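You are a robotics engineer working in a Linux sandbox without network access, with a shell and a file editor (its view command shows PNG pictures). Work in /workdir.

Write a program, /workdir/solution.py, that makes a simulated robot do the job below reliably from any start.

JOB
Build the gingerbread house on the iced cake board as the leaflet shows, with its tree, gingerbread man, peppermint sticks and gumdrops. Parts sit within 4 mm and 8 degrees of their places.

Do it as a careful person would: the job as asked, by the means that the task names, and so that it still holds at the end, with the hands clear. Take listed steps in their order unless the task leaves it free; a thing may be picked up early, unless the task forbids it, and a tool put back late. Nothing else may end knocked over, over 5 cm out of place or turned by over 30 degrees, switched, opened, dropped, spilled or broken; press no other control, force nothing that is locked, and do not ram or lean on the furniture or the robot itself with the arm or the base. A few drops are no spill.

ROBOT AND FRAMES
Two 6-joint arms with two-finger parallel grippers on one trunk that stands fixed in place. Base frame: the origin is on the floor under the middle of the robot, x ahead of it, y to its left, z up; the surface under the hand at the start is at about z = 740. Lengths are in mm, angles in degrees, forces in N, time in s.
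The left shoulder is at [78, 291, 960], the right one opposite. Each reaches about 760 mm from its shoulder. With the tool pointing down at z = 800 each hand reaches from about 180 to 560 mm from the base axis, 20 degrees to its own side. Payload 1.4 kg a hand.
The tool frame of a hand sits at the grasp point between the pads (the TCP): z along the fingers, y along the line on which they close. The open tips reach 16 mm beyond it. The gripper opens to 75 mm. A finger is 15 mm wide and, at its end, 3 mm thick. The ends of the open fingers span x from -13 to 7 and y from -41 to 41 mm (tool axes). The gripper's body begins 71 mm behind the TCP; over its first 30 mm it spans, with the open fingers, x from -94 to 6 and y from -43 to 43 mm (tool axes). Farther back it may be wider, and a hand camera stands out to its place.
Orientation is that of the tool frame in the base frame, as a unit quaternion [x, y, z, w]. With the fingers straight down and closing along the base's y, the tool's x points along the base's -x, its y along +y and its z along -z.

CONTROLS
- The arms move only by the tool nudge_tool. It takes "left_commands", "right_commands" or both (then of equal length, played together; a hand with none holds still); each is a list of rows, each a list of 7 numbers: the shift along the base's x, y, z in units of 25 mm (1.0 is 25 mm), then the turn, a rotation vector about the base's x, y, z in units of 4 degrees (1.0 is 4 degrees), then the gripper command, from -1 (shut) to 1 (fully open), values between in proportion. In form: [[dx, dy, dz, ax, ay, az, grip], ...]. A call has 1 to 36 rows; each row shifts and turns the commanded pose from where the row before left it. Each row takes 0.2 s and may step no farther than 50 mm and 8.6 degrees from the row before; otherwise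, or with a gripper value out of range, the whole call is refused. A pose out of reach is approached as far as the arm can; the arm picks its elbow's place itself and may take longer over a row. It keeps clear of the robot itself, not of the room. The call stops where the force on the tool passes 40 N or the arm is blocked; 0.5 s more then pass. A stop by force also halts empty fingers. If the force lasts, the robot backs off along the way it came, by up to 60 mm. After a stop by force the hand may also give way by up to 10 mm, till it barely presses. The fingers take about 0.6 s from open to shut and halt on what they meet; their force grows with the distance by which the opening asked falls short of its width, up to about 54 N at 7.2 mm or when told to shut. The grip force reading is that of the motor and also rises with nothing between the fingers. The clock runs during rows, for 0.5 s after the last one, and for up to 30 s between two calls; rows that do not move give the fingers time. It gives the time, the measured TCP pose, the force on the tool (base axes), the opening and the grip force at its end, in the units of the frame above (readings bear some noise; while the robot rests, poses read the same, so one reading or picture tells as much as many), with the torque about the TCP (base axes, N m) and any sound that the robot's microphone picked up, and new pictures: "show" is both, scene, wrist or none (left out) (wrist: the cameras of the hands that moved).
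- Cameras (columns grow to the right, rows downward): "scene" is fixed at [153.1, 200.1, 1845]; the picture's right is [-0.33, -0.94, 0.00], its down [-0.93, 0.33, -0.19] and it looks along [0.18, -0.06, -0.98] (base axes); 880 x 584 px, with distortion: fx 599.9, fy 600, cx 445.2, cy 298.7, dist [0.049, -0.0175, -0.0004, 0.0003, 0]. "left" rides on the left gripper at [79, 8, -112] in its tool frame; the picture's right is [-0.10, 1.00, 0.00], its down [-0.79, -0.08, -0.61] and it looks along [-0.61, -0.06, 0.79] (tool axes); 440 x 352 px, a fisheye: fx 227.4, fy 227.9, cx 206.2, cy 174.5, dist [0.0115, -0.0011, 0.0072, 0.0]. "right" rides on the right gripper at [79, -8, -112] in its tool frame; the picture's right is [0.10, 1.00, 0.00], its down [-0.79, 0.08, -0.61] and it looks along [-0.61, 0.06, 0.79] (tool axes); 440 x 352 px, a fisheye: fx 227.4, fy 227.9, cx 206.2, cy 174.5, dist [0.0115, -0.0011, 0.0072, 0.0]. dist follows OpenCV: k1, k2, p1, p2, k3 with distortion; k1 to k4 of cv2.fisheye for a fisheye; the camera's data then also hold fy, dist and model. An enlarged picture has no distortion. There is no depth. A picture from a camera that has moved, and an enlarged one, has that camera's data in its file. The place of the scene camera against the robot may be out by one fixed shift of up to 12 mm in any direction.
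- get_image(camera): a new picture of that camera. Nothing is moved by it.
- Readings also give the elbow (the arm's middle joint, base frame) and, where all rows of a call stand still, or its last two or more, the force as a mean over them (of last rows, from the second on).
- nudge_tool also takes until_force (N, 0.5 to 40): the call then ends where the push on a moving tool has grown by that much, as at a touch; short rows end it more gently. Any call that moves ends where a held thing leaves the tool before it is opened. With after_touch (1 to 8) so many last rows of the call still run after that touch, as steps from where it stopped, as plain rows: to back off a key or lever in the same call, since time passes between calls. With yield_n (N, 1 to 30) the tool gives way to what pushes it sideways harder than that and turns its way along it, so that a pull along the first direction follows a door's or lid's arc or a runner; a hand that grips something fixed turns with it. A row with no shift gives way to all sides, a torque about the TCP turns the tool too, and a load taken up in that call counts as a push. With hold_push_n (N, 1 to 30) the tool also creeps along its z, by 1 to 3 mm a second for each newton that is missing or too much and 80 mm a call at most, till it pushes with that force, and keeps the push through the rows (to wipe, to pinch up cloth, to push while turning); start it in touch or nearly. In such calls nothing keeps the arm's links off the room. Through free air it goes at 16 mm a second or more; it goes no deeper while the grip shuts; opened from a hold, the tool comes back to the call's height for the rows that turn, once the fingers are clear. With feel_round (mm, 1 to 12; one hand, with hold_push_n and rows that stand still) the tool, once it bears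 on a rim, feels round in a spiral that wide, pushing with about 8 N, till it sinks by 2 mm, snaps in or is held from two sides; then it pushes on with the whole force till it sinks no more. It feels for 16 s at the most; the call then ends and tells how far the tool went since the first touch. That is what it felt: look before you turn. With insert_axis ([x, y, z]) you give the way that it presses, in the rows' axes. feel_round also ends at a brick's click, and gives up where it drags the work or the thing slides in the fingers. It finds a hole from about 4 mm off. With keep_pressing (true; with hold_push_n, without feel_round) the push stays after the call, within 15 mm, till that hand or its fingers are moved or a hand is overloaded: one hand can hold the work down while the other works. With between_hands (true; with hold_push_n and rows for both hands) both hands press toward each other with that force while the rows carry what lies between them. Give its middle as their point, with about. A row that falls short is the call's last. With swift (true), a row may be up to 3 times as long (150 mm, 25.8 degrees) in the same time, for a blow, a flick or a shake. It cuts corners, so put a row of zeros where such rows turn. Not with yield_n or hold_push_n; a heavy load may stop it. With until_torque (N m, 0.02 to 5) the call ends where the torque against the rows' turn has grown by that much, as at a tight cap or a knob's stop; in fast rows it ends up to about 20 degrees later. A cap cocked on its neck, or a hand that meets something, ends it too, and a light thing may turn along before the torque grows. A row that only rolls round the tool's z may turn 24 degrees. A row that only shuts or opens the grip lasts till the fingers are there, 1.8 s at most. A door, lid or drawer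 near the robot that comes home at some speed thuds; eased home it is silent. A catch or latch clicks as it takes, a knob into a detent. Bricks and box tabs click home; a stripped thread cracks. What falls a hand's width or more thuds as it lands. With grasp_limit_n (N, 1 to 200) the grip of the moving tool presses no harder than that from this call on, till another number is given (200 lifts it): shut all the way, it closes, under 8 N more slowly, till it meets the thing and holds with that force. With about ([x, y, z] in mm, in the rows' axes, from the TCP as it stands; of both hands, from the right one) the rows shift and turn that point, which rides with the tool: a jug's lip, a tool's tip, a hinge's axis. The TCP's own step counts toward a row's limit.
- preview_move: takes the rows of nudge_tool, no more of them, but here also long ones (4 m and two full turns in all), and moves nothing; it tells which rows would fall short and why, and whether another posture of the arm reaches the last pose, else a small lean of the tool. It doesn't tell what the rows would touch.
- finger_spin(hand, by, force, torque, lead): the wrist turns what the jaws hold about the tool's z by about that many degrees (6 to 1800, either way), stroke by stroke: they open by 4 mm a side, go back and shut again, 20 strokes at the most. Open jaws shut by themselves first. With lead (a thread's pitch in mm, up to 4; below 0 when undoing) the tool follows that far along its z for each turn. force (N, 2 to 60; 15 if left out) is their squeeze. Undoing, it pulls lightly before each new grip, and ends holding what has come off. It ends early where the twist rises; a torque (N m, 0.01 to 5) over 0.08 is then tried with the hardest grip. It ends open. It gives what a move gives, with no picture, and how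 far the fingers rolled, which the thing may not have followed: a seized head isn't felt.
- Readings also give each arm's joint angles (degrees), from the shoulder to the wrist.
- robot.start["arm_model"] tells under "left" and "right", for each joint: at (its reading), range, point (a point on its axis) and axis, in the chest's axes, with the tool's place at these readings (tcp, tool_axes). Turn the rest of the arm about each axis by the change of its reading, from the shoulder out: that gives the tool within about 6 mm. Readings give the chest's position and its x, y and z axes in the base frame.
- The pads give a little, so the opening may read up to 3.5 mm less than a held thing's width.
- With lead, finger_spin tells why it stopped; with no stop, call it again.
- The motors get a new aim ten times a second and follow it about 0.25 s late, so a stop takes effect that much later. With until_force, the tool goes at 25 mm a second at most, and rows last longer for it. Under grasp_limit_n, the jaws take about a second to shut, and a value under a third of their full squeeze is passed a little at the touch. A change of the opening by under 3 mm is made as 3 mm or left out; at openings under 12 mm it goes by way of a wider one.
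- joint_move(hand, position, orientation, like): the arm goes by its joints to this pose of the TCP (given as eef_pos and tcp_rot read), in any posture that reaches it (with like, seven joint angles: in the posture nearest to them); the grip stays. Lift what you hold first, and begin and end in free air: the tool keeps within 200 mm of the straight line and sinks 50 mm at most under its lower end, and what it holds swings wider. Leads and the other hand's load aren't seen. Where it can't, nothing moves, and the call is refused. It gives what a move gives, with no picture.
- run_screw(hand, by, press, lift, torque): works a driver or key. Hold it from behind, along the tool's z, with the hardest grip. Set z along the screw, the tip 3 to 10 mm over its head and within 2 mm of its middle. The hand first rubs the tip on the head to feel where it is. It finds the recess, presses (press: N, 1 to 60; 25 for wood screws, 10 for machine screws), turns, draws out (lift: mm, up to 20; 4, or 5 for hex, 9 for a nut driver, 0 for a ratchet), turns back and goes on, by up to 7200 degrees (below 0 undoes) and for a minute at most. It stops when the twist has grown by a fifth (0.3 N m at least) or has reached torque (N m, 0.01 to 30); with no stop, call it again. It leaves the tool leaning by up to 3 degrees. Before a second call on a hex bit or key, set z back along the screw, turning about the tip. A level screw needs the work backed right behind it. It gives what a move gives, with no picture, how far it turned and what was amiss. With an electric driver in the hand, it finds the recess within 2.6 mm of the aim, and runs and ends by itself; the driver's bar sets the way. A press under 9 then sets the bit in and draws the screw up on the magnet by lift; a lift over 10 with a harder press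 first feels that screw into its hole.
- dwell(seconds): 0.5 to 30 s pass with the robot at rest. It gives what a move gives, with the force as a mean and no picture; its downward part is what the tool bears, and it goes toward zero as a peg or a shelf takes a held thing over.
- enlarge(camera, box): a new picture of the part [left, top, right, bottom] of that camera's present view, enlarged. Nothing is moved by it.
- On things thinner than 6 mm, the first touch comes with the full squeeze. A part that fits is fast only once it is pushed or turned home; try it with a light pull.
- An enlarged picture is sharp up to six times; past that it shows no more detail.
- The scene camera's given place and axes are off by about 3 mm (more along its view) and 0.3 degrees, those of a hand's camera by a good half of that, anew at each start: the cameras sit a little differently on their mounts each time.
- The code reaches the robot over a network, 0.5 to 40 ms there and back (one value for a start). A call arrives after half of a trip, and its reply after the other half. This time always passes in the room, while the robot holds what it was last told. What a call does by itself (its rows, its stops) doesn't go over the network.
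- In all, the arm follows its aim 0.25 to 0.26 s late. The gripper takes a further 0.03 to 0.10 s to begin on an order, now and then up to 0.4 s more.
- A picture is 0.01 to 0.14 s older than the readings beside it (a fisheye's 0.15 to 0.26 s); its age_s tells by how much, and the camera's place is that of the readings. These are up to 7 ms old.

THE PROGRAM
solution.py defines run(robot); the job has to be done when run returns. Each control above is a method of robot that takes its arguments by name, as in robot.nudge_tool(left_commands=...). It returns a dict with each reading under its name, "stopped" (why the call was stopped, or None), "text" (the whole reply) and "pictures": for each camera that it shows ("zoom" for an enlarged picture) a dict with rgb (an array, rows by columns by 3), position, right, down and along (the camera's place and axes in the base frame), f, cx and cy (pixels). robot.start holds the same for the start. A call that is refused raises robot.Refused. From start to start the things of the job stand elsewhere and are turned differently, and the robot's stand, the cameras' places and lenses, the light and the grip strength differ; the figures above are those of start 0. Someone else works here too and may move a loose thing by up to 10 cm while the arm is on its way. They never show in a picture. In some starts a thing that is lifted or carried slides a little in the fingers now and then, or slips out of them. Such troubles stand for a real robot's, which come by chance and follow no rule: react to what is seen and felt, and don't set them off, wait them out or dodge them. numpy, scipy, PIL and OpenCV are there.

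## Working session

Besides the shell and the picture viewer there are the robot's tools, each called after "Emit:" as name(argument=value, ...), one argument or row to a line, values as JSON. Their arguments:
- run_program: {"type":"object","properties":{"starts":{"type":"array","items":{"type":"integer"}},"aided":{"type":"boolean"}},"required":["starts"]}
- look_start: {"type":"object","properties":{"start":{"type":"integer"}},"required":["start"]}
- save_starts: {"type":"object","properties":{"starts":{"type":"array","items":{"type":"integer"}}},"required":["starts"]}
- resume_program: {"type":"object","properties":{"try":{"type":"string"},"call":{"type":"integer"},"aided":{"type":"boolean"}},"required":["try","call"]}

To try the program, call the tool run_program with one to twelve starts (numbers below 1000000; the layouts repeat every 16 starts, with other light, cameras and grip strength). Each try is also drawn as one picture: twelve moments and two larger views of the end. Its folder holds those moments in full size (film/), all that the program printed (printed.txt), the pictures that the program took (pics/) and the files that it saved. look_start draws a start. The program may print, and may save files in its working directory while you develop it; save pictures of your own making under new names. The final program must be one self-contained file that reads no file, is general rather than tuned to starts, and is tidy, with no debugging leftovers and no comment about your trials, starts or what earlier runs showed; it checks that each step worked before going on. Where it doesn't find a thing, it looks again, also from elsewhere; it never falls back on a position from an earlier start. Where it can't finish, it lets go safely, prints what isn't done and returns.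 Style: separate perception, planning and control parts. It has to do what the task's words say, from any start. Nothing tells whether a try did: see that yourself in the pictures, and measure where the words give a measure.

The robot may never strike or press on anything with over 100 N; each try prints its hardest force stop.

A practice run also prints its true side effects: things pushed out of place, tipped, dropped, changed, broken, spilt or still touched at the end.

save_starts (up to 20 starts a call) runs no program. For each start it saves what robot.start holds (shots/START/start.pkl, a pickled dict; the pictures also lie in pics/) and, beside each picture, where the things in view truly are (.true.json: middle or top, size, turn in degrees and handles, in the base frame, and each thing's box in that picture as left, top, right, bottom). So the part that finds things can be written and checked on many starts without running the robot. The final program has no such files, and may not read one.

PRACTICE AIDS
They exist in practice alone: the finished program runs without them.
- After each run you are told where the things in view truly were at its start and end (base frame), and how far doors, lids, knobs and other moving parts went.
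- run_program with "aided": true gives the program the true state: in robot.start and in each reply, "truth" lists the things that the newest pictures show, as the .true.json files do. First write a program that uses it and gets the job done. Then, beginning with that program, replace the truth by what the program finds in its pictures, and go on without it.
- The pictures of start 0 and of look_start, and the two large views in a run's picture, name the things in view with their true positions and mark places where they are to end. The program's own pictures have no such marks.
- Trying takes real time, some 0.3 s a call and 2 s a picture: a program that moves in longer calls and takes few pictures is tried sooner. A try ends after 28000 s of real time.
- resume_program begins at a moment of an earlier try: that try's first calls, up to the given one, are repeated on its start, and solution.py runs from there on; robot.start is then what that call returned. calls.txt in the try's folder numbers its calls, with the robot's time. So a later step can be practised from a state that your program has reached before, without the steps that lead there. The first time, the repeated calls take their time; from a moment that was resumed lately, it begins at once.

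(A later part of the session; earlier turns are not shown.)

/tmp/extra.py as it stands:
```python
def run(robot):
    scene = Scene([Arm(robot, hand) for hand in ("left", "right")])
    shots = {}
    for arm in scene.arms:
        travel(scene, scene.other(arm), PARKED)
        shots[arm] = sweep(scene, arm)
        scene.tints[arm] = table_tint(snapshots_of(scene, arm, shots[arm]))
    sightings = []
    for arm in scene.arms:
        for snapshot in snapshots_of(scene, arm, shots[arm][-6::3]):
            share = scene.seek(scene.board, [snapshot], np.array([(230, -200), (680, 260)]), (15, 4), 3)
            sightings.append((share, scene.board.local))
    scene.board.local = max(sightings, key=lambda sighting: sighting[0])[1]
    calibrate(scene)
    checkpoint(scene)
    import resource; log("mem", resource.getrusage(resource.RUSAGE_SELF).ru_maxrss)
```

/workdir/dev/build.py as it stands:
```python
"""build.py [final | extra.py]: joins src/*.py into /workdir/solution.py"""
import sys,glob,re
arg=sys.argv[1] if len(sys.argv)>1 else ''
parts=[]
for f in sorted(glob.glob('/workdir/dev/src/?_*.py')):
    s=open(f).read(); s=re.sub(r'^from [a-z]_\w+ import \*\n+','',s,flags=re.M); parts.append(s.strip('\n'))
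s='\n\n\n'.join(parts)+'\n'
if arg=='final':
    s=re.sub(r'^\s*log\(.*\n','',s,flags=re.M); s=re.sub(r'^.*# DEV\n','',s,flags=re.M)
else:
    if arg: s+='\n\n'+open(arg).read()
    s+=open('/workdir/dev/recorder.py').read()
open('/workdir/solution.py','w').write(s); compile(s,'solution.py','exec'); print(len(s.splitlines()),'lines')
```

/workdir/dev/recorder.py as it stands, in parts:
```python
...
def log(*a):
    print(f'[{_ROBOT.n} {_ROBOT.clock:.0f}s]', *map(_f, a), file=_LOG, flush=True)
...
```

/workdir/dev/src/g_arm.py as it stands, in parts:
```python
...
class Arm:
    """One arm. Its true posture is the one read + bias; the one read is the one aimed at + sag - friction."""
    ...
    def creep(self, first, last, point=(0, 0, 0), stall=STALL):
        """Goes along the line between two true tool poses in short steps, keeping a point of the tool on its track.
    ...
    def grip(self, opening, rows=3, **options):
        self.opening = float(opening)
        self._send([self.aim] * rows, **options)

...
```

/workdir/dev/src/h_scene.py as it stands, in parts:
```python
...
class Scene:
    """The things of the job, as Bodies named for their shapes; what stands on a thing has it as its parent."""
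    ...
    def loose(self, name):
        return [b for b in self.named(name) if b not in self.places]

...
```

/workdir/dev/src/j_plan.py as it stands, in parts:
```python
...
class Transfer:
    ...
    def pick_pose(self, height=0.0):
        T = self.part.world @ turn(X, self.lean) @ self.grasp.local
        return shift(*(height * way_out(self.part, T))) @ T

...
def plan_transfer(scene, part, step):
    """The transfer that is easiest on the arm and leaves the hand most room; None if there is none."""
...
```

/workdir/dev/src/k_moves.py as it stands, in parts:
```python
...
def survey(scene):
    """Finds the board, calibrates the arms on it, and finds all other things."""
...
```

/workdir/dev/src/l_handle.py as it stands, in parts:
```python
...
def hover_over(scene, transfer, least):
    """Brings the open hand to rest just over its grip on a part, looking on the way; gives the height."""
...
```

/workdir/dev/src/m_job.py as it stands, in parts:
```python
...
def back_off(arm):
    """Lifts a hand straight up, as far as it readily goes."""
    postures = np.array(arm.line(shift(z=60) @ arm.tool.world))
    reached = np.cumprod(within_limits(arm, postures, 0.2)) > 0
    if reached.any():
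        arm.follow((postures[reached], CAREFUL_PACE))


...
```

```bash
cd /workdir/runs && for d in 051_start*; do echo == $d; grep " G \|INTERR" $d/log.txt | cut -d' ' -f3- | awk '{l[NR]=$0} END{for(i=1;i<=NR && i<=60;i++) if(l[i] ~ /^G B.* 200 1 /) print i": "l[i-1]"  >>  "l[i]"  >>  "l[i+1]; print NR, l[NR]}' | cut -c1-170; done; sed -n '/^_leaflet_/,/development only/p' 052_start55/solution.py | head -30; for d in 052_start*; do echo $d $(grep " G \|INTERR" $d/log.txt | cut -d' ' -f4- | cut -c1-60 | tr '\n' '|'); done
```

```text
== 051_start55
12: G A 17.42 17.90 0 3 1 6.40 48.90 1.30  >>  G B 13.69 14.00 7.50 200 1 8.10 0.10 0.80  >>  G A 18.58 19.00 0 8 1 6.00 10.30 2.00
36: G A 19.08 18.60 0 12 1 5.00 14.90 1.30  >>  G B 13.85 14.10 7.50 200 1 8.30 0.00 1.00  >>  G A 19.67 19.20 0 10 1 5.60 6.30 1.30
42: G A 12.67 13.00 0 8 1 5.00 11.30 1.60  >>  G B 20.89 21.10 6.50 200 1 6.20 0.10 0.90  >>  G A 12.66 13.20 0 6 1 5.20 7.80 1.60
54: G A 18.49 18.10 0 8 3 5.00 11.10 1.90  >>  G B 18.72 19.00 8.40 200 1 8.10 0.00 0.90  >>  G A 13.62 14.10 0 12 3 5.00 13.50 2.00
134 G C 16.00 15.70 0 10 1 4.80 10.40 1.20
== 051_start72
3: G A 13.09 12.90 0 9 1 7.30 26.40 1.00  >>  G B 15.11 15.40 6.50 200 1 8.00 7.40 0.70  >>  G A 13.13 12.90 0 3 1 8.80 3.00 0.90
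6: G A 16.97 16.40 0 10 1 7.70 13.50 1.10  >>  G B 20.97 20.60 9.00 200 1 9.40 0.10 0.70  >>  G A 14.94 15.40 0 8 3 8.00 8.00 1.50
18 INTERRUPTED right stopped in row 1 (right hand): the held thing left the tool; the commanded pose is now the measured one ()
== 051_start76
12: G A 18.68 18.20 0 6 3 6.20 21.50 1.90  >>  G B 16.30 16.40 6.50 200 1 6.20 36.50 0.70  >>  G A 16.68 16.10 0 3 1 6.20 27.90 1.30
15: G A 13.11 13.30 0 3 1 6.20 26.60 1.10  >>  G B 12.72 13.30 7.50 200 1 8.30 0.00 0.90  >>  G A 13.20 13.50 0 6 3 6.80 9.60 1.30
27: G A 18.99 19.50 0 9 1 6.50 20.40 1.70  >>  G B 16.40 16.40 7.50 200 1 7.30 3.00 0.90  >>  G A 17.97 18.20 0 9 1 6.20 24.60 1.50
39: G A 18.30 18.20 0 10 1 6.20 26.10 1.30  >>  G B 17.62 17.40 7.50 200 1 7.30 3.60 0.90  >>  G A 12.73 13.30 0 8 3 6.20 26.70 1.60
42 INTERRUPTED right stopped in row 1 (right hand): the held thing left the tool; the commanded pose is now the measured one ()
== 051_start78
45: G A 20.07 20.50 0 3 3 6.50 6.90 2.50  >>  G B 16.20 16.40 6.50 200 1 7.00 0.40 5.50  >>  G A 17.10 16.90 0 10 1 6.00 13.50 1.90
48: G A 13.03 13.00 0 9 1 6.20 12.90 1.60  >>  G B 13.93 14.30 8.40 200 1 8.30 0.00 1.00  >>  G A 19.09 19.20 0 6 1 6.50 7.50 2.00
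54: G A 15.29 15.30 0 8 3 6.20 11.80 2.30  >>  G B 16.49 16.10 9.00 200 1 8.30 0.00 1.00  >>  G A 13.41 13.50 0 6 3 6.50 6.30 1.50
60: G A 19.87 20.30 0 10 1 6.20 8.80 1.50  >>  G B 19.65 19.20 6.50 200 1 7.00 0.70 5.60  >>  G A 19.64 20.00 0 8 1 5.50 51.30 1.60
75 INTERRUPTED right stopped in row 1 (right hand): the held thing left the tool; the commanded pose is now the measured one ()
== 051_start80
6: G A 13.46 13.40 0 10 1 6.30 12.50 1.60  >>  G B 18.15 18.30 6.50 200 1 5.70 40.40 1.10  >>  G A 14.60 14.60 0 8 3 6.60 6.60 1.60
15: G A 18.23 18.30 0 8 1 6.40 10.00 2.00  >>  G B 18.82 18.50 7.50 200 1 7.10 1.00 0.90  >>  G A 17.32 17.10 0 8 1 6.40 9.50 1.80
33: G A 17.93 17.60 0 6 1 5.50 9.60 1.80  >>  G B 20.53 20.40 8.40 200 1 9.00 0.10 0.70  >>  G A 13.06 13.00 0 12 1 5.60 8.30 1.10
36: G A 18.14 18.60 0 9 1 5.50 11.30 2.00  >>  G B 19.96 20.40 6.50 200 1 6.90 0.10 1.00  >>  G A 13.13 12.90 0 12 1 5.50 13.30 1.60
42: G A 20.92 20.40 0 6 3 5.70 4.90 1.90  >>  G B 15.72 15.80 8.40 200 1 7.60 0.10 0.90  >>  G A 15.95 15.50 0 6 1 5.60 6.90 1.60
45: G A 18.98 18.60 0 9 1 5.50 11.20 1.80  >>  G B 19.20 19.50 6.50 200 1 6.90 0.00 0.90  >>  G A 13.24 12.90 0 10 1 5.50 13.40 1.60
48: G A 17.17 17.40 0 8 1 5.50 9.30 2.10  >>  G B 14.89 15.50 6.50 200 1 7.10 0.10 1.10  >>  G A 15.44 15.10 0 10 1 5.50 12.80 1.80
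134 G C 16.00 16.20 0 10 1 6.70 11.70 1.30
== 051_start82
9: G A 18.17 18.10 0 12 1 6.00 32.10 1.40  >>  G B 17.15 17.10 9.00 200 1 8.20 0.10 1.00  >>  G A 14.54 14.20 0 12 1 6.60 12.80 1.20
12: G A 18.48 18.60 0 3 1 6.00 42.30 1.60  >>  G B 18.22 18.00 7.50 200 1 8.00 0.10 1.00  >>  G A 17.31 17.10 0 12 3 6.30 14.30 1.80
15: G A 19.78 19.20 0 9 1 6.40 12.20 2.10  >>  G B 18.04 18.40 6.50 200 1 5.70 43.80 1.20  >>  G A 18.93 18.70 0 12 1 6.20 19.10 1.40
18: G A 15.18 15.20 0 3 1 6.90 3.50 1.20  >>  G B 16.29 15.90 6.50 200 1 6.80 5.00 1.00  >>  G A 14.55 14.80 0 6 3 6.70 6.60 1.60
45: G A 18.33 18.30 0 3 1 6.90 2.10 1.70  >>  G B 17.34 16.90 6.50 200 1 6.70 5.40 0.90  >>  G A 18.11 17.70 0 3 3 6.60 7.60 1.70
51: G A 14.17 14.20 0 3 1 5.30 58.50 1.10  >>  G B 14.92 15.00 6.50 200 1 6.30 1.00 0.90  >>  G A 20.86 21.30 0 9 1 5.50 13.30 2.20
57: G A 21.00 20.50 0 8 1 5.90 4.80 1.50  >>  G B 18.08 17.90 7.50 200 1 7.90 0.10 0.90  >>  G A 16.26 15.90 0 12 1 5.60 12.10 1.40
134 G C 16.00 15.60 0 10 1 5.60 12.50 1.90
== 051_start87
9: G A 19.82 19.80 0 12 3 5.30 12.90 2.40  >>  G B 18.45 18.40 6.50 200 1 6.70 0.10 0.90  >>  G A 20.24 20.70 0 6 3 5.30 8.70 2.40
27: G A 15.33 15.00 0 6 1 4.80 9.00 1.80  >>  G B 20.38 20.00 6.50 200 1 6.00 0.00 0.90  >>  G A 15.53 15.90 0 12 3 4.80 9.70 1.50
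54: G A 15.29 15.60 0 12 1 4.80 9.40 1.30  >>  G B 18.06 17.70 9.00 200 1 9.40 0.10 0.90  >>  G A 16.63 16.60 0 3 3 4.80 7.10 2.20
134 G C 16.00 15.40 0 10 1 5.50 13.20 1.80
== 051_start89
3: G A 19.24 19.60 0 3 1 7.00 50.10 1.40  >>  G B 13.90 14.10 8.40 200 1 8.10 0.00 1.00  >>  G A 19.63 19.20 0 8 1 5.90 8.70 2.10
6: G A 15.66 16.30 0 8 1 5.90 9.10 1.90  >>  G B 19.11 19.20 7.50 200 1 8.10 0.00 1.30  >>  G A 14.24 14.40 0 12 1 6.30 8.80 1.20
9: G A 20.30 20.40 0 8 1 5.90 10.00 1.60  >>  G B 13.92 14.10 6.50 200 1 6.70 2.40 1.00  >>  G A 17.48 17.80 0 10 3 5.50 13.90 2.50
15: G A 19.02 18.90 0 10 3 5.50 14.40 2.50  >>  G B 20.40 20.70 7.50 200 1 7.40 0.00 0.90  >>  G A 13.96 13.30 0 12 3 5.90 12.80 2.00
18: G A 17.90 17.80 0 9 1 5.20 11.60 2.00  >>  G B 13.26 13.30 8.40 200 1 8.50 0.20 0.90  >>  G A 12.93 12.60 0 12 1 5.20 15.90 1.10
30: G A 16.54 16.30 0 12 3 4.10 14.30 2.50  >>  G B 14.05 14.10 7.50 200 1 8.10 0.10 0.90  >>  G A 18.22 18.10 0 10 1 4.10 14.30 2.00
36: G A 13.80 14.10 0 8 1 4.10 10.40 1.80  >>  G B 14.45 14.10 9.00 200 1 8.50 0.00 0.90  >>  G A 12.63 12.60 0 12 1 4.10 13.50 0.90
39: G A 16.91 17.00 0 3 1 4.80 3.10 1.30  >>  G B 16.85 16.60 9.00 200 1 9.20 0.00 0.80  >>  G A 18.86 19.20 0 3 3 4.40 7.20 2.50
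45: G A 16.43 16.30 0 3 1 4.10 19.50 1.30  >>  G B 14.94 14.80 7.50 200 1 7.80 0.00 0.90  >>  G A 14.08 13.70 0 10 3 4.40 7.50 1.50
51: G A 19.59 19.20 0 9 1 3.30 56.10 1.50  >>  G B 19.96 20.40 8.40 200 1 8.90 0.10 0.90  >>  G A 13.04 12.90 0 10 1 4.40 6.70 1.10
54: G A 14.13 14.40 0 8 1 4.10 10.40 1.80  >>  G B 15.67 15.20 8.40 200 1 8.50 0.00 1.10  >>  G A 19.67 19.60 0 10 3 4.10 12.80 2.00
134 G C 16.00 16.30 0 10 1 5.50 7.50 1.20
_leaflet_ = leaflet
def run(robot):
    scene = Scene([Arm(robot, h) for h in ("left", "right")]); survey(scene)
    for part, limit in zip(scene.loose("stick"), (10, 14)):
        try:
            arm = _onto(scene, part)
            g0, t0 = arm.gap, robot.clock
            arm.grip(7.0, 3, grasp_limit_n=limit); out = [g0, limit, (arm.gap, arm.squeeze, robot.clock - t0)]
            for i in range(3):
                if i == 1: arm.creep(arm.tool.world, shift(z=3) @ arm.tool.world)
                else: arm.grip(7.0, 3)
                out.append((arm.gap, arm.squeeze))
            log("G", *out)
        except Trouble as t: log("TROUBLE", t)
        with suppress(Trouble): arm.grip(22, 1)
        with suppress(Trouble): back_off(arm)


# ---------------- development only ----------------
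052_start55 30.50 10 (7.60,22.50,2.30) (7.60,22.50) (7.60,22.30) (7.60,2|29.50 14 (9.00,8.40,2.40) (9.00,9.00) (9.00,8.90) (9.00,8.70|
052_start69 29.60 10 (8.90,9.00,2.30) (8.90,9.80) (8.90,9.80) (8.90,9.30|right stopped in row 3 (right hand): the held thing left the|
052_start72 30.10 10 (9.10,6.40,2.30) (9.10,6.60) (9.10,5.40) (9.10,6.40|30.10 14 (7.30,26.00,2.50) (7.30,26.10) (7.30,26.10) (7.30,2|
052_start76 30.70 10 (8.80,7.90,2.50) (8.80,8.10) (8.80,8.70) (8.80,8.40|29.90 14 (7.80,22.80,2.40) (7.80,22.70) (7.80,23.20) (7.80,2|
052_start78 30.40 10 (8.10,26.20,2.40) (8.10,26.20) (8.10,26.30) (8.10,2|29.90 14 (7.50,25.90,2.30) (7.30,25.80) (7.30,25.00) (7.30,2|
052_start80 30.40 10 (8.80,10.00,2.50) (8.70,10.90) (8.70,10.30) (8.70,1|29.70 14 (9.90,0.10,2.80) (8.80,12.50) (8.80,12.00) (8.80,12|
052_start82 29.90 10 (9.10,7.50,2.40) (9.10,7.40) (9.10,7.80) (9.10,7.10|30.10 14 (7.30,27.10,2.30) (7.30,27.20) (7.30,27.30) (7.30,2|
052_start87 30.40 10 (8.70,11.90,2.80) (8.70,11.60) (8.70,11.30) (8.70,1|29.70 14 (9.00,9.60,2.30) (9.00,9.40) (9.00,9.50) (9.00,9.20|
052_start89 right stopped in row 3 (right hand): the held thing left the|30.30 14 (8.50,17.80,2.50) (8.50,17.10) (8.50,17.10) (8.50,1|
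052_start92 29.70 10 (9.10,7.00,2.30) (9.10,6.50) (9.10,6.50) (9.10,6.90|30.10 14 (7.30,25.00,2.60) (7.30,24.80) (7.30,25.10) (7.30,2|
```

```bash
cd /workdir/dev && ./py sheet.py 2>&1 | tail -3; cat sheet.py | head -20; ls ../runs/053_start107/fits | awk '$0>="1078" && $0<="1112"'
```

```text
    run=glob.glob('/workdir/runs/'+sys.argv[1])[0]; want=sys.argv[2:]
                                   ~~~~~~~~^^^
IndexError: list index out of range
"""sheet.py RUN first last [step] : contact sheet of the fit overlays"""
from tools import *
import sys,os
run=glob.glob('/workdir/runs/'+sys.argv[1])[0]; want=sys.argv[2:]
fs=sorted(glob.glob(run+'/fits/*.jpg'))
def ok(n):
    for w in want:
        a,_,b=w.partition('-')
        if int(a)<=n<=int(b or a): return True
ims=[]
for f in fs:
    n=int(os.path.basename(f)[:4])
    if ok(n):
        im=cv2.imread(f)
        for k in range(im.shape[1]//440):
            t=im[:,440*k:440*k+440].copy(); cv2.putText(t,str(n),(4,18),0,0.6,(0,255,255),2); ims.append(t)
n=len(ims); cols=min(n,4 if n>6 else 3); grid(ims,cols,(440,440) if n<=6 else (380,380))
1078.jpg
1086.jpg
1091.jpg
1094.jpg
1100.jpg
1106.jpg
1110.jpg
```

```bash
cd /workdir/dev && cat > /tmp/exp.py <<'EOF'
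def _onto(scene, part):
    step = [s for g in _leaflet_() for s in g if s.name == "stick"][0]
    transfer = plan_transfer(scene, part, step)
    arm = transfer.arm
    height = hover_over(scene, transfer, 0.4)
    arm.creep(transfer.pick_pose(height), transfer.pick_pose())
    return arm
_leaflet_ = leaflet
def run(robot):
    scene = Scene([Arm(robot, h) for h in ("left", "right")]); survey(scene)
    rng = np.random.default_rng(int(robot.start["left_eef_pos"][0] * 10))
    for k, part in enumerate(scene.loose("stick")):
        try: arm = _onto(scene, part)
        except Trouble as t: log("TROUBLE", t); continue
        width = 9.7
        for i in range(22):
            start = 30.0 if i == 0 else float(rng.choice([14.0, 18.0, 24.0]))
            deficit = (2.6, 3.4)[k] if i < 8 else float(rng.choice([2.0, 2.6, 3.4]))
            try:
                arm.grip(start, 1, grasp_limit_n=200); g0, t0 = arm.gap, robot.clock
                arm.grip(width - deficit, 1); out = [(arm.gap, arm.squeeze, robot.clock - t0)]
                if i % 4 == 0:
                    arm.grip(width - deficit, 4); out.append((arm.gap, arm.squeeze))
                log("G", k, i, g0, width, deficit, *out)
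                if arm.squeeze > 20: width = min(width, arm.gap + 1.2)
                if width < 6: break
            except Trouble as t: log("G TROUBLE", t)
        with suppress(Trouble): arm.grip(24, 1)
        with suppress(Trouble): back_off(arm)
EOF
./py build.py /tmp/exp.py
```

```text
2934 lines
```

Emit:
run_program(
  starts=[97,98,101,104,105,109],
  aided=true,
)

```text
start 97: the program ran to its end; ended at 314 s after 206 calls; force stops 0; side effects: ginger stick0 broken; ginger stick1 broken; picture: runs/054_start97/film.png
truly, at the start (base frame, mm): iced cake board middle [377.0, 40.0, 752.0], turned -180.0 degrees; gingerbread wall middle [242.0, 285.0, 779.0], turned -100.0 degrees; doorway gable middle [345.0, 267.0, 801.0], turned -100.0 degrees; tree half middle [346.0, 465.0, 789.0], turned -98.0 degrees; gingerbread roof middle [294.0, -177.0, 752.0], turned -2.0 degrees; gingerbread wall middle [294.0, 276.0, 779.0], turned -100.0 degrees; window gable middle [396.0, 258.0, 801.0], turned -100.0 degrees; tree half middle [398.0, 458.0, 789.0], turned -98.0 degrees; gingerbread roof middle [415.0, -214.0, 752.0], turned -8.0 degrees; gingerbread door cookie middle [243.0, 479.0, 773.0], turned -98.0 degrees; gingerbread man middle [295.0, 472.0, 778.0], turned -98.0 degrees; gingerbread chimney middle [509.0, -389.0, 763.0], turned -37.0 degrees; peppermint stick middle [516.0, -195.0, 775.0], turned -92.0 degrees; peppermint stick middle [515.0, -235.0, 775.0], turned -92.0 degrees; red gumdrop middle [506.0, -110.0, 750.0], turned 9.0 degrees; green gumdrop middle [360.0, -387.0, 750.0], turned -98.0 degrees
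truly, at the end (base frame, mm): iced cake board middle [377.0, 40.0, 752.0], turned -180.0 degrees; gingerbread wall middle [242.0, 285.0, 779.0], turned -100.0 degrees; doorway gable middle [345.0, 267.0, 801.0], turned -100.0 degrees; tree half middle [346.0, 465.0, 789.0], turned -98.0 degrees; gingerbread roof middle [294.0, -177.0, 752.0], turned -2.0 degrees; gingerbread wall middle [294.0, 276.0, 779.0], turned -100.0 degrees; window gable middle [396.0, 258.0, 801.0], turned -100.0 degrees; tree half middle [398.0, 458.0, 789.0], turned -98.0 degrees; gingerbread roof middle [415.0, -214.0, 752.0], turned -8.0 degrees; gingerbread door cookie middle [243.0, 479.0, 773.0], turned -98.0 degrees; gingerbread man middle [295.0, 472.0, 778.0], turned -98.0 degrees; gingerbread chimney middle [509.0, -389.0, 763.0], turned -37.0 degrees; peppermint stick middle [519.0, -193.0, 775.0], turned -91.0 degrees; peppermint stick middle [517.0, -234.0, 775.0], turned -94.0 degrees; red gumdrop middle [506.0, -110.0, 750.0], turned 9.0 degrees; green gumdrop middle [360.0, -387.0, 750.0], turned -98.0 degrees

start 98: the program ran to its end; ended at 273 s after 172 calls; force stops 0; side effects: ginger stick0 broken; ginger stick1 broken; picture: runs/054_start98/film.png
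truly, at the start (base frame, mm): iced cake board middle [460.0, 23.0, 752.0], turned 4.0 degrees; gingerbread wall middle [389.0, 242.0, 779.0], turned -92.0 degrees; doorway gable middle [492.0, 238.0, 801.0], turned -92.0 degrees; tree half middle [513.0, 378.0, 789.0], turned -97.0 degrees; gingerbread roof middle [377.0, -241.0, 752.0], turned -19.0 degrees; gingerbread wall middle [441.0, 240.0, 779.0], turned -92.0 degrees; window gable middle [544.0, 236.0, 801.0], turned -92.0 degrees; tree half middle [564.0, 372.0, 789.0], turned -97.0 degrees; gingerbread roof middle [496.0, -276.0, 752.0], turned -1.0 degrees; gingerbread door cookie middle [409.0, 390.0, 773.0], turned -97.0 degrees; gingerbread man middle [461.0, 384.0, 778.0], turned -97.0 degrees; gingerbread chimney middle [432.0, -455.0, 763.0], turned -170.0 degrees; peppermint stick middle [603.0, -210.0, 775.0], turned -122.0 degrees; peppermint stick middle [582.0, -245.0, 775.0], turned -122.0 degrees; red gumdrop middle [583.0, -318.0, 750.0], turned -6.0 degrees; green gumdrop middle [449.0, -126.0, 750.0], turned 146.0 degrees
truly, at the end (base frame, mm): iced cake board middle [460.0, 23.0, 752.0], turned 4.0 degrees; gingerbread wall middle [389.0, 242.0, 779.0], turned -92.0 degrees; doorway gable middle [492.0, 238.0, 801.0], turned -92.0 degrees; tree half middle [513.0, 378.0, 789.0], turned -97.0 degrees; gingerbread roof middle [377.0, -241.0, 752.0], turned -19.0 degrees; gingerbread wall middle [441.0, 240.0, 779.0], turned -92.0 degrees; window gable middle [544.0, 236.0, 801.0], turned -92.0 degrees; tree half middle [564.0, 372.0, 789.0], turned -97.0 degrees; gingerbread roof middle [496.0, -276.0, 752.0], turned -1.0 degrees; gingerbread door cookie middle [409.0, 390.0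, 773.0], turned -97.0 degrees; gingerbread man middle [461.0, 384.0, 778.0], turned -97.0 degrees; gingerbread chimney middle [432.0, -455.0, 763.0], turned -170.0 degrees; peppermint stick middle [608.0, -211.0, 775.0], turned -120.0 degrees; peppermint stick middle [584.0, -245.0, 775.0], turned -127.0 degrees; red gumdrop middle [583.0, -318.0, 750.0], turned -6.0 degrees; green gumdrop middle [449.0, -126.0, 750.0], turned 146.0 degrees

start 101: the program ran to its end; ended at 340 s after 184 calls; force stops 0; side effects: ginger stick0 broken; ginger stick1 broken; picture: runs/054_start101/film.png
truly, at the start (base frame, mm): iced cake board middle [357.0, 11.0, 752.0], turned -95.0 degrees; gingerbread wall middle [207.0, 240.0, 779.0], turned -90.0 degrees; doorway gable middle [311.0, 240.0, 801.0], turned -90.0 degrees; tree half middle [347.0, 400.0, 789.0], turned -117.0 degrees; gingerbread roof middle [244.0, -274.0, 752.0], turned -1.0 degrees; gingerbread wall middle [259.0, 240.0, 779.0], turned -90.0 degrees; window gable middle [363.0, 240.0, 801.0], turned -90.0 degrees; tree half middle [393.0, 376.0, 789.0], turned -117.0 degrees; gingerbread roof middle [363.0, -267.0, 752.0], turned -4.0 degrees; gingerbread door cookie middle [255.0, 448.0, 773.0], turned -117.0 degrees; gingerbread man middle [301.0, 424.0, 778.0], turned -117.0 degrees; gingerbread chimney middle [466.0, -346.0, 763.0], turned 35.0 degrees; peppermint stick middle [473.0, -213.0, 775.0], turned -77.0 degrees; peppermint stick middle [482.0, -252.0, 775.0], turned -77.0 degrees; red gumdrop middle [478.0, -455.0, 750.0], turned 166.0 degrees; green gumdrop middle [329.0, -444.0, 750.0], turned 172.0 degrees
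truly, at the end (base frame, mm): iced cake board middle [357.0, 11.0, 752.0], turned -95.0 degrees; gingerbread wall middle [207.0, 240.0, 779.0], turned -90.0 degrees; doorway gable middle [311.0, 240.0, 801.0], turned -90.0 degrees; tree half middle [347.0, 400.0, 789.0], turned -117.0 degrees; gingerbread roof middle [244.0, -274.0, 752.0], turned -1.0 degrees; gingerbread wall middle [259.0, 240.0, 779.0], turned -90.0 degrees; window gable middle [363.0, 240.0, 801.0], turned -90.0 degrees; tree half middle [393.0, 376.0, 789.0], turned -117.0 degrees; gingerbread roof middle [363.0, -267.0, 752.0], turned -4.0 degrees; gingerbread door cookie middle [255.0, 448.0, 773.0], turned -117.0 degrees; gingerbread man middle [301.0, 424.0, 778.0], turned -117.0 degrees; gingerbread chimney middle [466.0, -346.0, 763.0], turned 35.0 degrees; peppermint stick middle [474.0, -213.0, 775.0], turned -77.0 degrees; peppermint stick middle [483.0, -252.0, 775.0], turned -77.0 degrees; red gumdrop middle [478.0, -455.0, 750.0], turned 166.0 degrees; green gumdrop middle [329.0, -444.0, 750.0], turned 172.0 degrees

start 104: the program ran to its end; ended at 310 s after 204 calls; force stops 0; side effects: ginger stick0 broken; ginger stick1 broken; picture: runs/054_start104/film.png
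truly, at the start (base frame, mm): iced cake board middle [475.0, 57.0, 752.0], turned -83.0 degrees; gingerbread wall middle [289.0, 300.0, 779.0], turned -88.0 degrees; doorway gable middle [393.0, 304.0, 801.0], turned -88.0 degrees; tree half middle [453.0, 462.0, 789.0], turned -81.0 degrees; gingerbread roof middle [334.0, -385.0, 752.0], turned -74.0 degrees; gingerbread wall middle [341.0, 302.0, 779.0], turned -88.0 degrees; window gable middle [445.0, 306.0, 801.0], turned -88.0 degrees; tree half middle [504.0, 470.0, 789.0], turned -81.0 degrees; gingerbread roof middle [361.0, -184.0, 752.0], turned -25.0 degrees; gingerbread door cookie middle [350.0, 445.0, 773.0], turned -81.0 degrees; gingerbread man middle [402.0, 453.0, 778.0], turned -81.0 degrees; gingerbread chimney middle [494.0, -429.0, 763.0], turned 134.0 degrees; peppermint stick middle [487.0, -195.0, 775.0], turned -98.0 degrees; peppermint stick middle [482.0, -235.0, 775.0], turned -98.0 degrees; red gumdrop middle [470.0, -301.0, 750.0], turned 57.0 degrees; green gumdrop middle [553.0, -253.0, 750.0], turned -32.0 degrees
truly, at the end (base frame, mm): iced cake board middle [475.0, 57.0, 752.0], turned -83.0 degrees; gingerbread wall middle [289.0, 300.0, 779.0], turned -88.0 degrees; doorway gable middle [393.0, 304.0, 801.0], turned -88.0 degrees; tree half middle [453.0, 462.0, 789.0], turned -81.0 degrees; gingerbread roof middle [334.0, -385.0, 752.0], turned -74.0 degrees; gingerbread wall middle [341.0, 302.0, 779.0], turned -88.0 degrees; window gable middle [445.0, 306.0, 801.0], turned -88.0 degrees; tree half middle [504.0, 470.0, 789.0], turned -81.0 degrees; gingerbread roof middle [361.0, -184.0, 752.0], turned -25.0 degrees; gingerbread door cookie middle [350.0, 445.0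, 773.0], turned -81.0 degrees; gingerbread man middle [402.0, 453.0, 778.0], turned -81.0 degrees; gingerbread chimney middle [494.0, -429.0, 763.0], turned 134.0 degrees; peppermint stick middle [487.0, -193.0, 775.0], turned -96.0 degrees; peppermint stick middle [483.0, -233.0, 775.0], turned -97.0 degrees; red gumdrop middle [470.0, -301.0, 750.0], turned 57.0 degrees; green gumdrop middle [553.0, -253.0, 750.0], turned -32.0 degrees

start 105: the program ran to its end; ended at 299 s after 197 calls; force stops 0; side effects: ginger stick1 broken; picture: runs/054_start105/film.png
truly, at the start (base frame, mm): iced cake board middle [415.0, -12.0, 752.0], turned -3.0 degrees; gingerbread wall middle [314.0, 256.0, 779.0], turned -90.0 degrees; doorway gable middle [418.0, 255.0, 801.0], turned -90.0 degrees; tree half middle [411.0, 423.0, 789.0], turned -96.0 degrees; gingerbread roof middle [310.0, -224.0, 752.0], turned -8.0 degrees; gingerbread wall middle [366.0, 255.0, 779.0], turned -90.0 degrees; window gable middle [470.0, 255.0, 801.0], turned -90.0 degrees; tree half middle [463.0, 418.0, 789.0], turned -96.0 degrees; gingerbread roof middle [424.0, -212.0, 752.0], turned 3.0 degrees; gingerbread door cookie middle [308.0, 433.0, 773.0], turned -96.0 degrees; gingerbread man middle [360.0, 428.0, 778.0], turned -96.0 degrees; gingerbread chimney middle [517.0, -424.0, 763.0], turned -160.0 degrees; peppermint stick middle [580.0, -261.0, 775.0], turned -85.0 degrees; peppermint stick middle [583.0, -301.0, 775.0], turned -85.0 degrees; red gumdrop middle [464.0, -402.0, 750.0], turned -82.0 degrees; green gumdrop middle [503.0, -224.0, 750.0], turned 8.0 degrees
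truly, at the end (base frame, mm): iced cake board middle [415.0, -12.0, 752.0], turned -3.0 degrees; gingerbread wall middle [314.0, 256.0, 779.0], turned -90.0 degrees; doorway gable middle [418.0, 255.0, 801.0], turned -90.0 degrees; tree half middle [411.0, 423.0, 789.0], turned -96.0 degrees; gingerbread roof middle [310.0, -224.0, 752.0], turned -8.0 degrees; gingerbread wall middle [366.0, 255.0, 779.0], turned -90.0 degrees; window gable middle [470.0, 255.0, 801.0], turned -90.0 degrees; tree half middle [463.0, 418.0, 789.0], turned -96.0 degrees; gingerbread roof middle [424.0, -212.0, 752.0], turned 3.0 degrees; gingerbread door cookie middle [308.0, 433.0, 773.0], turned -96.0 degrees; gingerbread man middle [360.0, 428.0, 778.0], turned -96.0 degrees; gingerbread chimney middle [517.0, -424.0, 763.0], turned -160.0 degrees; peppermint stick middle [581.0, -263.0, 775.0], turned -82.0 degrees; peppermint stick middle [583.0, -302.0, 775.0], turned -87.0 degrees; red gumdrop middle [464.0, -402.0, 750.0], turned -82.0 degrees; green gumdrop middle [503.0, -224.0, 750.0], turned 8.0 degrees

start 109: the program ran to its end; ended at 332 s after 222 calls; force stops 0; side effects: ginger stick0 broken; ginger stick1 broken; picture: runs/054_start109/film.png
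truly, at the start (base frame, mm): iced cake board middle [425.0, 20.0, 752.0], turned 8.0 degrees; gingerbread wall middle [343.0, 247.0, 779.0], turned -94.0 degrees; doorway gable middle [447.0, 240.0, 801.0], turned -94.0 degrees; tree half middle [424.0, 438.0, 789.0], turned -61.0 degrees; gingerbread roof middle [340.0, -295.0, 752.0], turned -177.0 degrees; gingerbread wall middle [395.0, 243.0, 779.0], turned -94.0 degrees; window gable middle [499.0, 236.0, 801.0], turned -94.0 degrees; tree half middle [470.0, 463.0, 789.0], turned -61.0 degrees; gingerbread roof middle [465.0, -230.0, 752.0], turned 18.0 degrees; gingerbread door cookie middle [333.0, 388.0, 773.0], turned -61.0 degrees; gingerbread man middle [379.0, 413.0, 778.0], turned -61.0 degrees; gingerbread chimney middle [376.0, -408.0, 763.0], turned -13.0 degrees; peppermint stick middle [563.0, -243.0, 775.0], turned -92.0 degrees; peppermint stick middle [561.0, -283.0, 775.0], turned -92.0 degrees; red gumdrop middle [507.0, -347.0, 750.0], turned -174.0 degrees; green gumdrop middle [559.0, -185.0, 750.0], turned 89.0 degrees
truly, at the end (base frame, mm): iced cake board middle [425.0, 20.0, 752.0], turned 8.0 degrees; gingerbread wall middle [343.0, 247.0, 779.0], turned -94.0 degrees; doorway gable middle [447.0, 240.0, 801.0], turned -94.0 degrees; tree half middle [424.0, 438.0, 789.0], turned -61.0 degrees; gingerbread roof middle [340.0, -295.0, 752.0], turned -177.0 degrees; gingerbread wall middle [395.0, 243.0, 779.0], turned -94.0 degrees; window gable middle [499.0, 236.0, 801.0], turned -94.0 degrees; tree half middle [470.0, 463.0, 789.0], turned -61.0 degrees; gingerbread roof middle [465.0, -230.0, 752.0], turned 18.0 degrees; gingerbread door cookie middle [333.0, 388.0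, 773.0], turned -61.0 degrees; gingerbread man middle [379.0, 413.0, 778.0], turned -61.0 degrees; gingerbread chimney middle [376.0, -408.0, 763.0], turned -13.0 degrees; peppermint stick middle [564.0, -244.0, 775.0], turned -95.0 degrees; peppermint stick middle [562.0, -282.0, 775.0], turned -94.0 degrees; red gumdrop middle [507.0, -347.0, 750.0], turned -174.0 degrees; green gumdrop middle [559.0, -185.0, 750.0], turned 89.0 degrees
```

```bash
cd /workdir/runs; for d in 054_start*; do echo == $d; grep " G " $d/log.txt | cut -d' ' -f4- | sed 's/\.\([0-9]\)0/.\1/g' | tr '\n' '|'; echo; done
```

```text
== 054_start101
0 0 30.2 9.7 2.6 (8.5,12.2,0.9) (8.5,12.7)|0 1 13.6 9.7 2.6 (7.1,29.6,0.7)|0 2 18.1 8.3 2.6 (5.9,38.2,1.1)|0 3 23.9 7.1 2.6 (5.5,50.6,0.9)|0 4 18.2 6.7 2.6 (5.5,10.0,1.6) (5.5,10.3)|0 5 18.5 6.7 2.6 (4.3,52.1,1.2)|1 0 30.4 9.7 3.4 (7.1,28.7,1.1) (7.1,28.9)|1 1 14.1 8.3 3.4 (6.2,44.6,0.7)|1 2 14.1 7.4 3.4 (5.7,14.3,1.6)|1 3 17.6 7.4 3.4 (4.8,55.9,0.9)|1 4 17.6 6.0 3.4 (4.9,20.2,1.6) (4.9,20.2)|1 5 17.9 6.0 3.4 (4.3,60.0,0.9)|
== 054_start104
0 0 30.3 9.7 2.6 (8.9,9.6,0.9) (8.9,9.6)|0 1 23.7 9.7 2.6 (7.4,26.6,0.9)|0 2 14.4 8.6 2.6 (6.7,32.8,1.1)|0 3 14.4 7.9 2.6 (7.0,11.1,1.0)|0 4 18.1 7.9 2.6 (5.9,36.5,1.2) (6.7,9.2)|0 5 17.8 7.9 2.6 (7.0,6.7,0.9)|0 6 24.1 7.9 2.6 (5.5,39.5,1.1)|0 7 23.7 6.7 2.6 (5.9,14.6,1.0)|0 8 24.1 6.7 2.0 (6.3,11.1,1.0) (6.3,11.2)|0 9 18.1 6.7 3.4 (5.9,18.6,1.0)|0 10 24.1 6.7 2.6 (6.3,12.3,1.0)|0 11 14.1 6.7 3.4 (5.9,19.1,0.9)|0 12 14.1 6.7 3.4 (5.5,17.4,1.5) (5.5,17.0)|0 13 13.7 6.7 2.0 (5.9,11.3,1.5)|0 14 17.8 6.7 2.0 (5.9,10.8,1.0)|0 15 24.1 6.7 3.4 (5.5,14.6,1.7)|0 16 17.8 6.7 3.4 (4.8,49.2,1.0) (5.5,13.5)|0 17 18.5 6.7 3.4 (5.5,13.2,1.2)|0 18 18.5 6.7 2.0 (5.9,5.3,1.0)|0 19 13.7 6.7 3.4 (5.2,14.9,1.4)|0 20 24.4 6.7 2.6 (4.4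,47.7,1.1) (4.4,48.6)|1 0 30.3 9.7 3.4 (7.4,27.2,1.1) (7.4,27.5)|1 1 14.4 8.6 3.4 (7.8,15.8,1.0)|1 2 23.7 8.6 3.4 (6.7,36.8,0.9)|1 3 17.8 7.9 3.4 (6.3,11.7,1.3)|1 4 18.5 7.9 3.4 (5.9,43.7,0.7) (6.3,12.5)|1 5 24.4 7.9 3.4 (6.3,9.9,0.9)|1 6 24.4 7.9 3.4 (6.3,13.9,1.4)|1 7 24.1 7.9 3.4 (6.3,10.5,1.0)|1 8 14.4 7.9 3.4 (6.3,9.5,1.0) (6.3,9.7)|1 9 18.5 7.9 2.0 (5.5,40.1,0.7)|1 10 13.7 6.7 2.0 (6.3,8.9,1.7)|1 11 24.4 6.7 3.4 (5.9,18.2,0.9)|1 12 18.1 6.7 3.4 (5.9,17.7,1.4) (5.9,17.6)|1 13 23.7 6.7 3.4 (5.2,48.0,1.0)|1 14 24.1 6.4 2.0 (5.9,8.8,0.9)|1 15 14.1 6.4 2.0 (5.9,10.1,0.9)|1 16 14.1 6.4 2.6 (5.9,11.0,0.7) (5.9,11.6)|1 17 17.8 6.4 3.4 (5.5,18.2,1.6)|1 18 13.3 6.4 2.0 (5.9,10.0,1.6)|1 19 17.8 6.4 2.0 (5.9,10.7,0.9)|1 20 17.8 6.4 3.4 (5.5,18.4,1.6) (5.5,18.5)|1 21 17.4 6.4 3.4 (5.2,16.8,1.1)|
== 054_start105
0 0 30.2 9.7 2.6 (8.6,12.6,1.0) (8.6,12.2)|0 1 17.6 9.7 2.6 (8.9,9.3,0.9)|TROUBLE stopped in row 1 (right hand): the held thing left the tool; the commanded pose is now the measured one|0 3 24.1 9.7 2.6 (7.7,9.3,0.9)|TROUBLE stopped in row 1 (right hand): the held thing left the tool; the commanded pose is now the measured one|0 5 14.1 9.7 2.6 (8.1,0.1,0.7)|0 6 14.1 9.7 2.6 (7.2,4.2,1.0)|0 7 14.1 9.7 2.6 (8.1,0.1,0.9)|0 8 14.1 9.7 3.4 (7.2,4.9,0.9) (7.2,4.3)|0 9 18.1 9.7 2.0 (8.1,0.0,0.9)|0 10 18.1 9.7 2.6 (7.2,4.4,0.7)|0 11 18.1 9.7 3.4 (7.0,4.9,0.8)|0 12 24.0 9.7 3.4 (7.0,5.9,0.9) (7.0,5.4)|0 13 18.0 9.7 2.6 (8.0,0.1,0.9)|0 14 18.0 9.7 2.6 (8.0,0.1,0.9)|0 15 14.0 9.7 3.4 (7.0,5.4,0.7)|0 16 18.0 9.7 2.6 (8.0,0.1,1.0) (8.0,0.2)|0 17 24.0 9.7 2.0 (8.0,0.1,1.0)|0 18 14.0 9.7 2.0 (8.0,0.0,0.9)|0 19 18.0 9.7 2.0 (7.9,0.1,0.9)|0 20 17.9 9.7 3.4 (6.9,6.0,0.7) (6.9,6.1)|0 21 17.9 9.7 2.6 (7.9,0.1,0.9)|1 0 29.9 9.7 3.4 (8.5,16.1,0.9) (8.5,15.7)|1 1 17.5 9.7 3.4 (7.0,28.4,1.1)|1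 2 18.0 8.2 3.4 (7.2,18.5,1.0)|1 3 14.2 8.2 3.4 (6.0,41.0,0.9)|1 4 17.9 7.2 3.4 (5.4,48.5,0.9) (5.8,13.2)|1 5 13.8 7.2 3.4 (5.7,12.6,0.9)|1 6 17.8 7.2 3.4 (5.7,12.4,0.7)|1 7 13.8 7.2 3.4 (5.7,13.0,0.8)|TROUBLE stopped in row 1 (right hand): the held thing left the tool; the commanded pose is now the measured one|TROUBLE stopped in row 1 (right hand): the held thing left the tool; the commanded pose is now the measured one|1 10 24.3 7.2 2.0 (5.3,4.0,0.9)|1 11 14.3 7.2 3.4 (4.1,52.5,1.2)|
== 054_start109
TROUBLE stopped in row 1 (right hand): the held thing left the tool; the commanded pose is now the measured one|0 1 24.2 9.7 2.6 (7.8,6.6,0.9)|TROUBLE stopped in row 1 (right hand): the held thing left the tool; the commanded pose is now the measured one|0 3 14.4 9.7 2.6 (7.6,3.7,1.1)|0 4 23.6 9.7 2.6 (7.7,3.2,0.9) (7.7,3.2)|0 5 23.8 9.7 2.6 (8.2,0.0,1.7)|0 6 18.1 9.7 2.6 (7.1,6.0,0.9)|0 7 24.1 9.7 2.6 (7.1,5.1,0.9)|0 8 14.2 9.7 3.4 (7.1,4.6,1.0) (7.1,5.1)|0 9 14.2 9.7 2.6 (7.1,5.0,0.9)|0 10 24.1 9.7 2.6 (7.2,4.9,0.7)|0 11 14.2 9.7 2.6 (7.2,4.6,0.9)|0 12 24.2 9.7 2.0 (8.3,0.0,0.9) (8.3,0.1)|0 13 18.2 9.7 2.0 (8.6,0.1,0.9)|0 14 23.6 9.7 3.4 (5.9,38.0,1.1)|0 15 13.8 7.1 2.6 (6.2,15.4,0.7)|0 16 14.3 7.1 2.6 (5.9,12.9,1.5) (5.9,13.1)|TROUBLE stopped in row 1 (right hand): the held thing left the tool; the commanded pose is now the measured one|0 18 23.9 7.1 3.4 (5.6,9.9,1.0)|TROUBLE stopped in row 1 (right hand): the held thing left the tool; the commanded pose is now the measured one|0 20 14.6 7.1 3.4 (5.2,11.5,1.0) (5.2,12.2)|0 21 14.2 7.1 3.4 (5.2,10.2,1.7)|1 0 30.2 9.7 3.4 (7.2,32.0,1.1) (7.2,31.8)|1 1 18.2 8.4 3.4 (7.4,17.6,0.7)|1 2 18.5 8.4 3.4 (6.6,40.9,1.0)|1 3 18.5 7.8 3.4 (6.2,13.3,1.3)|1 4 18.4 7.8 3.4 (6.4,13.9,1.6) (6.4,14.3)|1 5 18.4 7.8 3.4 (6.4,14.8,1.5)|1 6 14.4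 7.8 3.4 (6.2,14.7,1.3)|1 7 18.2 7.8 3.4 (6.2,11.2,0.9)|1 8 18.2 7.8 3.4 (6.0,14.7,1.4) (6.0,14.7)|TROUBLE stopped in row 1 (right hand): the held thing left the tool; the commanded pose is now the measured one|1 10 18.4 7.8 2.6 (6.2,8.5,0.9)|1 11 18.2 7.8 2.6 (6.2,9.7,0.9)|1 12 24.2 7.8 2.6 (6.2,9.4,1.1) (6.2,9.4)|TROUBLE stopped in row 1 (right hand): the held thing left the tool; the commanded pose is now the measured one|1 14 18.4 7.8 3.4 (6.0,14.6,1.6)|1 15 18.0 7.8 3.4 (6.1,11.7,0.9)|1 16 14.2 7.8 3.4 (6.1,11.7,0.9) (6.1,11.5)|1 17 24.1 7.8 3.4 (6.1,10.8,0.9)|1 18 14.2 7.8 3.4 (6.1,10.1,0.9)|TROUBLE stopped in row 1 (right hand): the held thing left the tool; the commanded pose is now the measured one|1 20 18.4 7.8 2.0 (6.2,8.8,0.9) (6.2,7.9)|1 21 24.2 7.8 3.4 (6.2,9.6,0.9)|
== 054_start97
TROUBLE stopped in row 1 (right hand): the held thing left the tool; the commanded pose is now the measured one|0 1 18.3 9.7 2.6 (7.9,8.6,0.9)|TROUBLE stopped in row 1 (right hand): the held thing left the tool; the commanded pose is now the measured one|0 3 14.3 9.7 2.6 (7.5,4.1,0.8)|0 4 23.5 9.7 2.6 (7.7,3.5,0.9) (7.7,3.4)|0 5 23.5 9.7 2.6 (5.9,37.5,1.1)|0 6 24.0 7.1 2.6 (6.2,14.1,0.9)|0 7 24.2 7.1 2.6 (6.4,12.0,0.9)|0 8 18.5 7.1 2.0 (6.6,10.1,0.9) (6.6,9.7)|0 9 24.4 7.1 3.4 (6.2,18.3,0.9)|0 10 24.2 7.1 3.4 (5.5,52.1,0.9)|0 11 14.3 6.7 3.4 (5.5,18.6,0.7)|0 12 17.6 6.7 3.4 (5.5,15.7,0.9) (5.7,16.1)|0 13 23.8 6.7 2.6 (5.7,14.4,0.9)|0 14 23.8 6.7 3.4 (4.8,56.1,0.9)|0 15 17.6 6.0 2.0 (5.3,11.7,0.9)|0 16 14.3 6.0 3.4 (4.8,15.3,1.5) (4.8,14.5)|0 17 17.8 6.0 2.0 (5.3,7.7,1.0)|TROUBLE stopped in row 1 (right hand): the held thing left the tool; the commanded pose is now the measured one|0 19 18.0 6.0 2.0 (4.8,6.0,0.9)|0 20 17.8 6.0 3.4 (4.4,16.4,1.0) (4.4,15.7)|0 21 23.5 6.0 2.0 (4.6,10.4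,0.9)|1 0 29.7 9.7 3.4 (8.1,16.5,1.0) (8.1,17.4)|TROUBLE stopped in row 1 (right hand): the held thing left the tool; the commanded pose is now the measured one|1 2 24.2 9.7 3.4 (7.3,5.1,0.9)|1 3 14.3 9.7 3.4 (7.3,4.5,0.9)|TROUBLE stopped in row 1 (right hand): the held thing left the tool; the commanded pose is now the measured one|1 5 24.2 9.7 3.4 (6.8,0.1,5.5)|1 6 23.8 9.7 3.4 (6.2,4.2,0.9)|1 7 14.3 9.7 3.4 (6.6,0.5,5.5)|1 8 23.8 9.7 2.0 (7.3,0.1,1.1) (7.3,0.0)|1 9 24.2 9.7 2.6 (6.6,0.6,0.9)|1 10 23.8 9.7 2.0 (7.5,0.1,0.9)|1 11 14.5 9.7 2.6 (6.8,0.0,0.9)|1 12 17.8 9.7 3.4 (6.4,3.0,0.9) (6.4,3.2)|1 13 24.4 9.7 3.4 (6.8,0.5,5.5)|1 14 13.9 9.7 2.0 (7.5,0.1,0.9)|1 15 17.6 9.7 3.4 (7.0,0.1,1.0)|1 16 14.1 9.7 3.4 (6.6,1.7,0.9) (6.6,1.9)|1 17 18.5 9.7 3.4 (7.0,0.1,0.9)|1 18 24.0 9.7 2.0 (7.9,0.2,0.9)|1 19 17.8 9.7 2.0 (7.9,0.0,0.9)|1 20 17.8 9.7 2.0 (7.7,0.1,0.9) (7.7,0.1)|1 21 23.8 9.7 3.4 (6.2,3.9,0.9)|
== 054_start98
0 0 30.4 9.7 2.6 (8.8,10.5,0.9) (8.8,11.2)|0 1 13.9 9.7 2.6 (7.5,27.3,0.7)|0 2 13.4 8.7 2.6 (6.8,34.3,0.9)|0 3 17.9 8.0 2.6 (6.1,41.1,0.9)|0 4 18.0 7.3 2.6 (6.6,14.0,0.9) (6.6,14.6)|0 5 17.7 7.3 2.6 (6.5,14.4,1.6)|0 6 24.5 7.3 2.6 (6.5,11.1,1.0)|0 7 14.5 7.3 2.6 (5.6,47.7,0.7)|0 8 17.7 6.8 2.6 (6.0,15.2,0.9) (6.1,16.0)|0 9 24.1 6.8 3.4 (5.8,19.6,1.6)|0 10 13.8 6.8 2.6 (6.0,14.6,0.9)|0 11 13.9 6.8 2.0 (6.0,12.8,0.9)|0 12 24.0 6.8 3.4 (5.4,19.7,1.7) (5.6,19.0)|0 13 13.6 6.8 2.6 (5.8,16.9,1.6)|TROUBLE stopped in row 1 (right hand): the held thing left the tool; the commanded pose is now the measured one|0 15 13.9 6.8 2.0 (5.8,11.0,0.9)|0 16 23.6 6.8 2.6 (5.6,13.3,1.0) (5.6,13.3)|TROUBLE stopped in row 1 (right hand): the held thing left the tool; the commanded pose is now the measured one|0 18 13.9 6.8 2.6 (5.8,11.1,1.0)|0 19 17.7 6.8 2.6 (5.4,12.4,0.9)|0 20 14.5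 6.8 3.4 (4.8,57.7,1.0) (5.3,15.0)|0 21 24.3 6.8 3.4 (5.3,15.6,0.9)|1 0 30.3 9.7 3.4 (7.0,30.3,0.9) (7.0,30.4)|1 1 13.9 8.2 3.4 (7.1,18.7,0.9)|1 2 18.2 8.2 3.4 (6.1,44.5,0.9)|1 3 24.1 7.3 3.4 (5.8,18.4,1.6)|1 4 23.6 7.3 3.4 (6.0,15.3,0.9) (6.0,15.4)|1 5 24.0 7.3 3.4 (4.9,51.6,0.9)|1 6 24.0 6.1 3.4 (4.6,57.1,1.0)|
```

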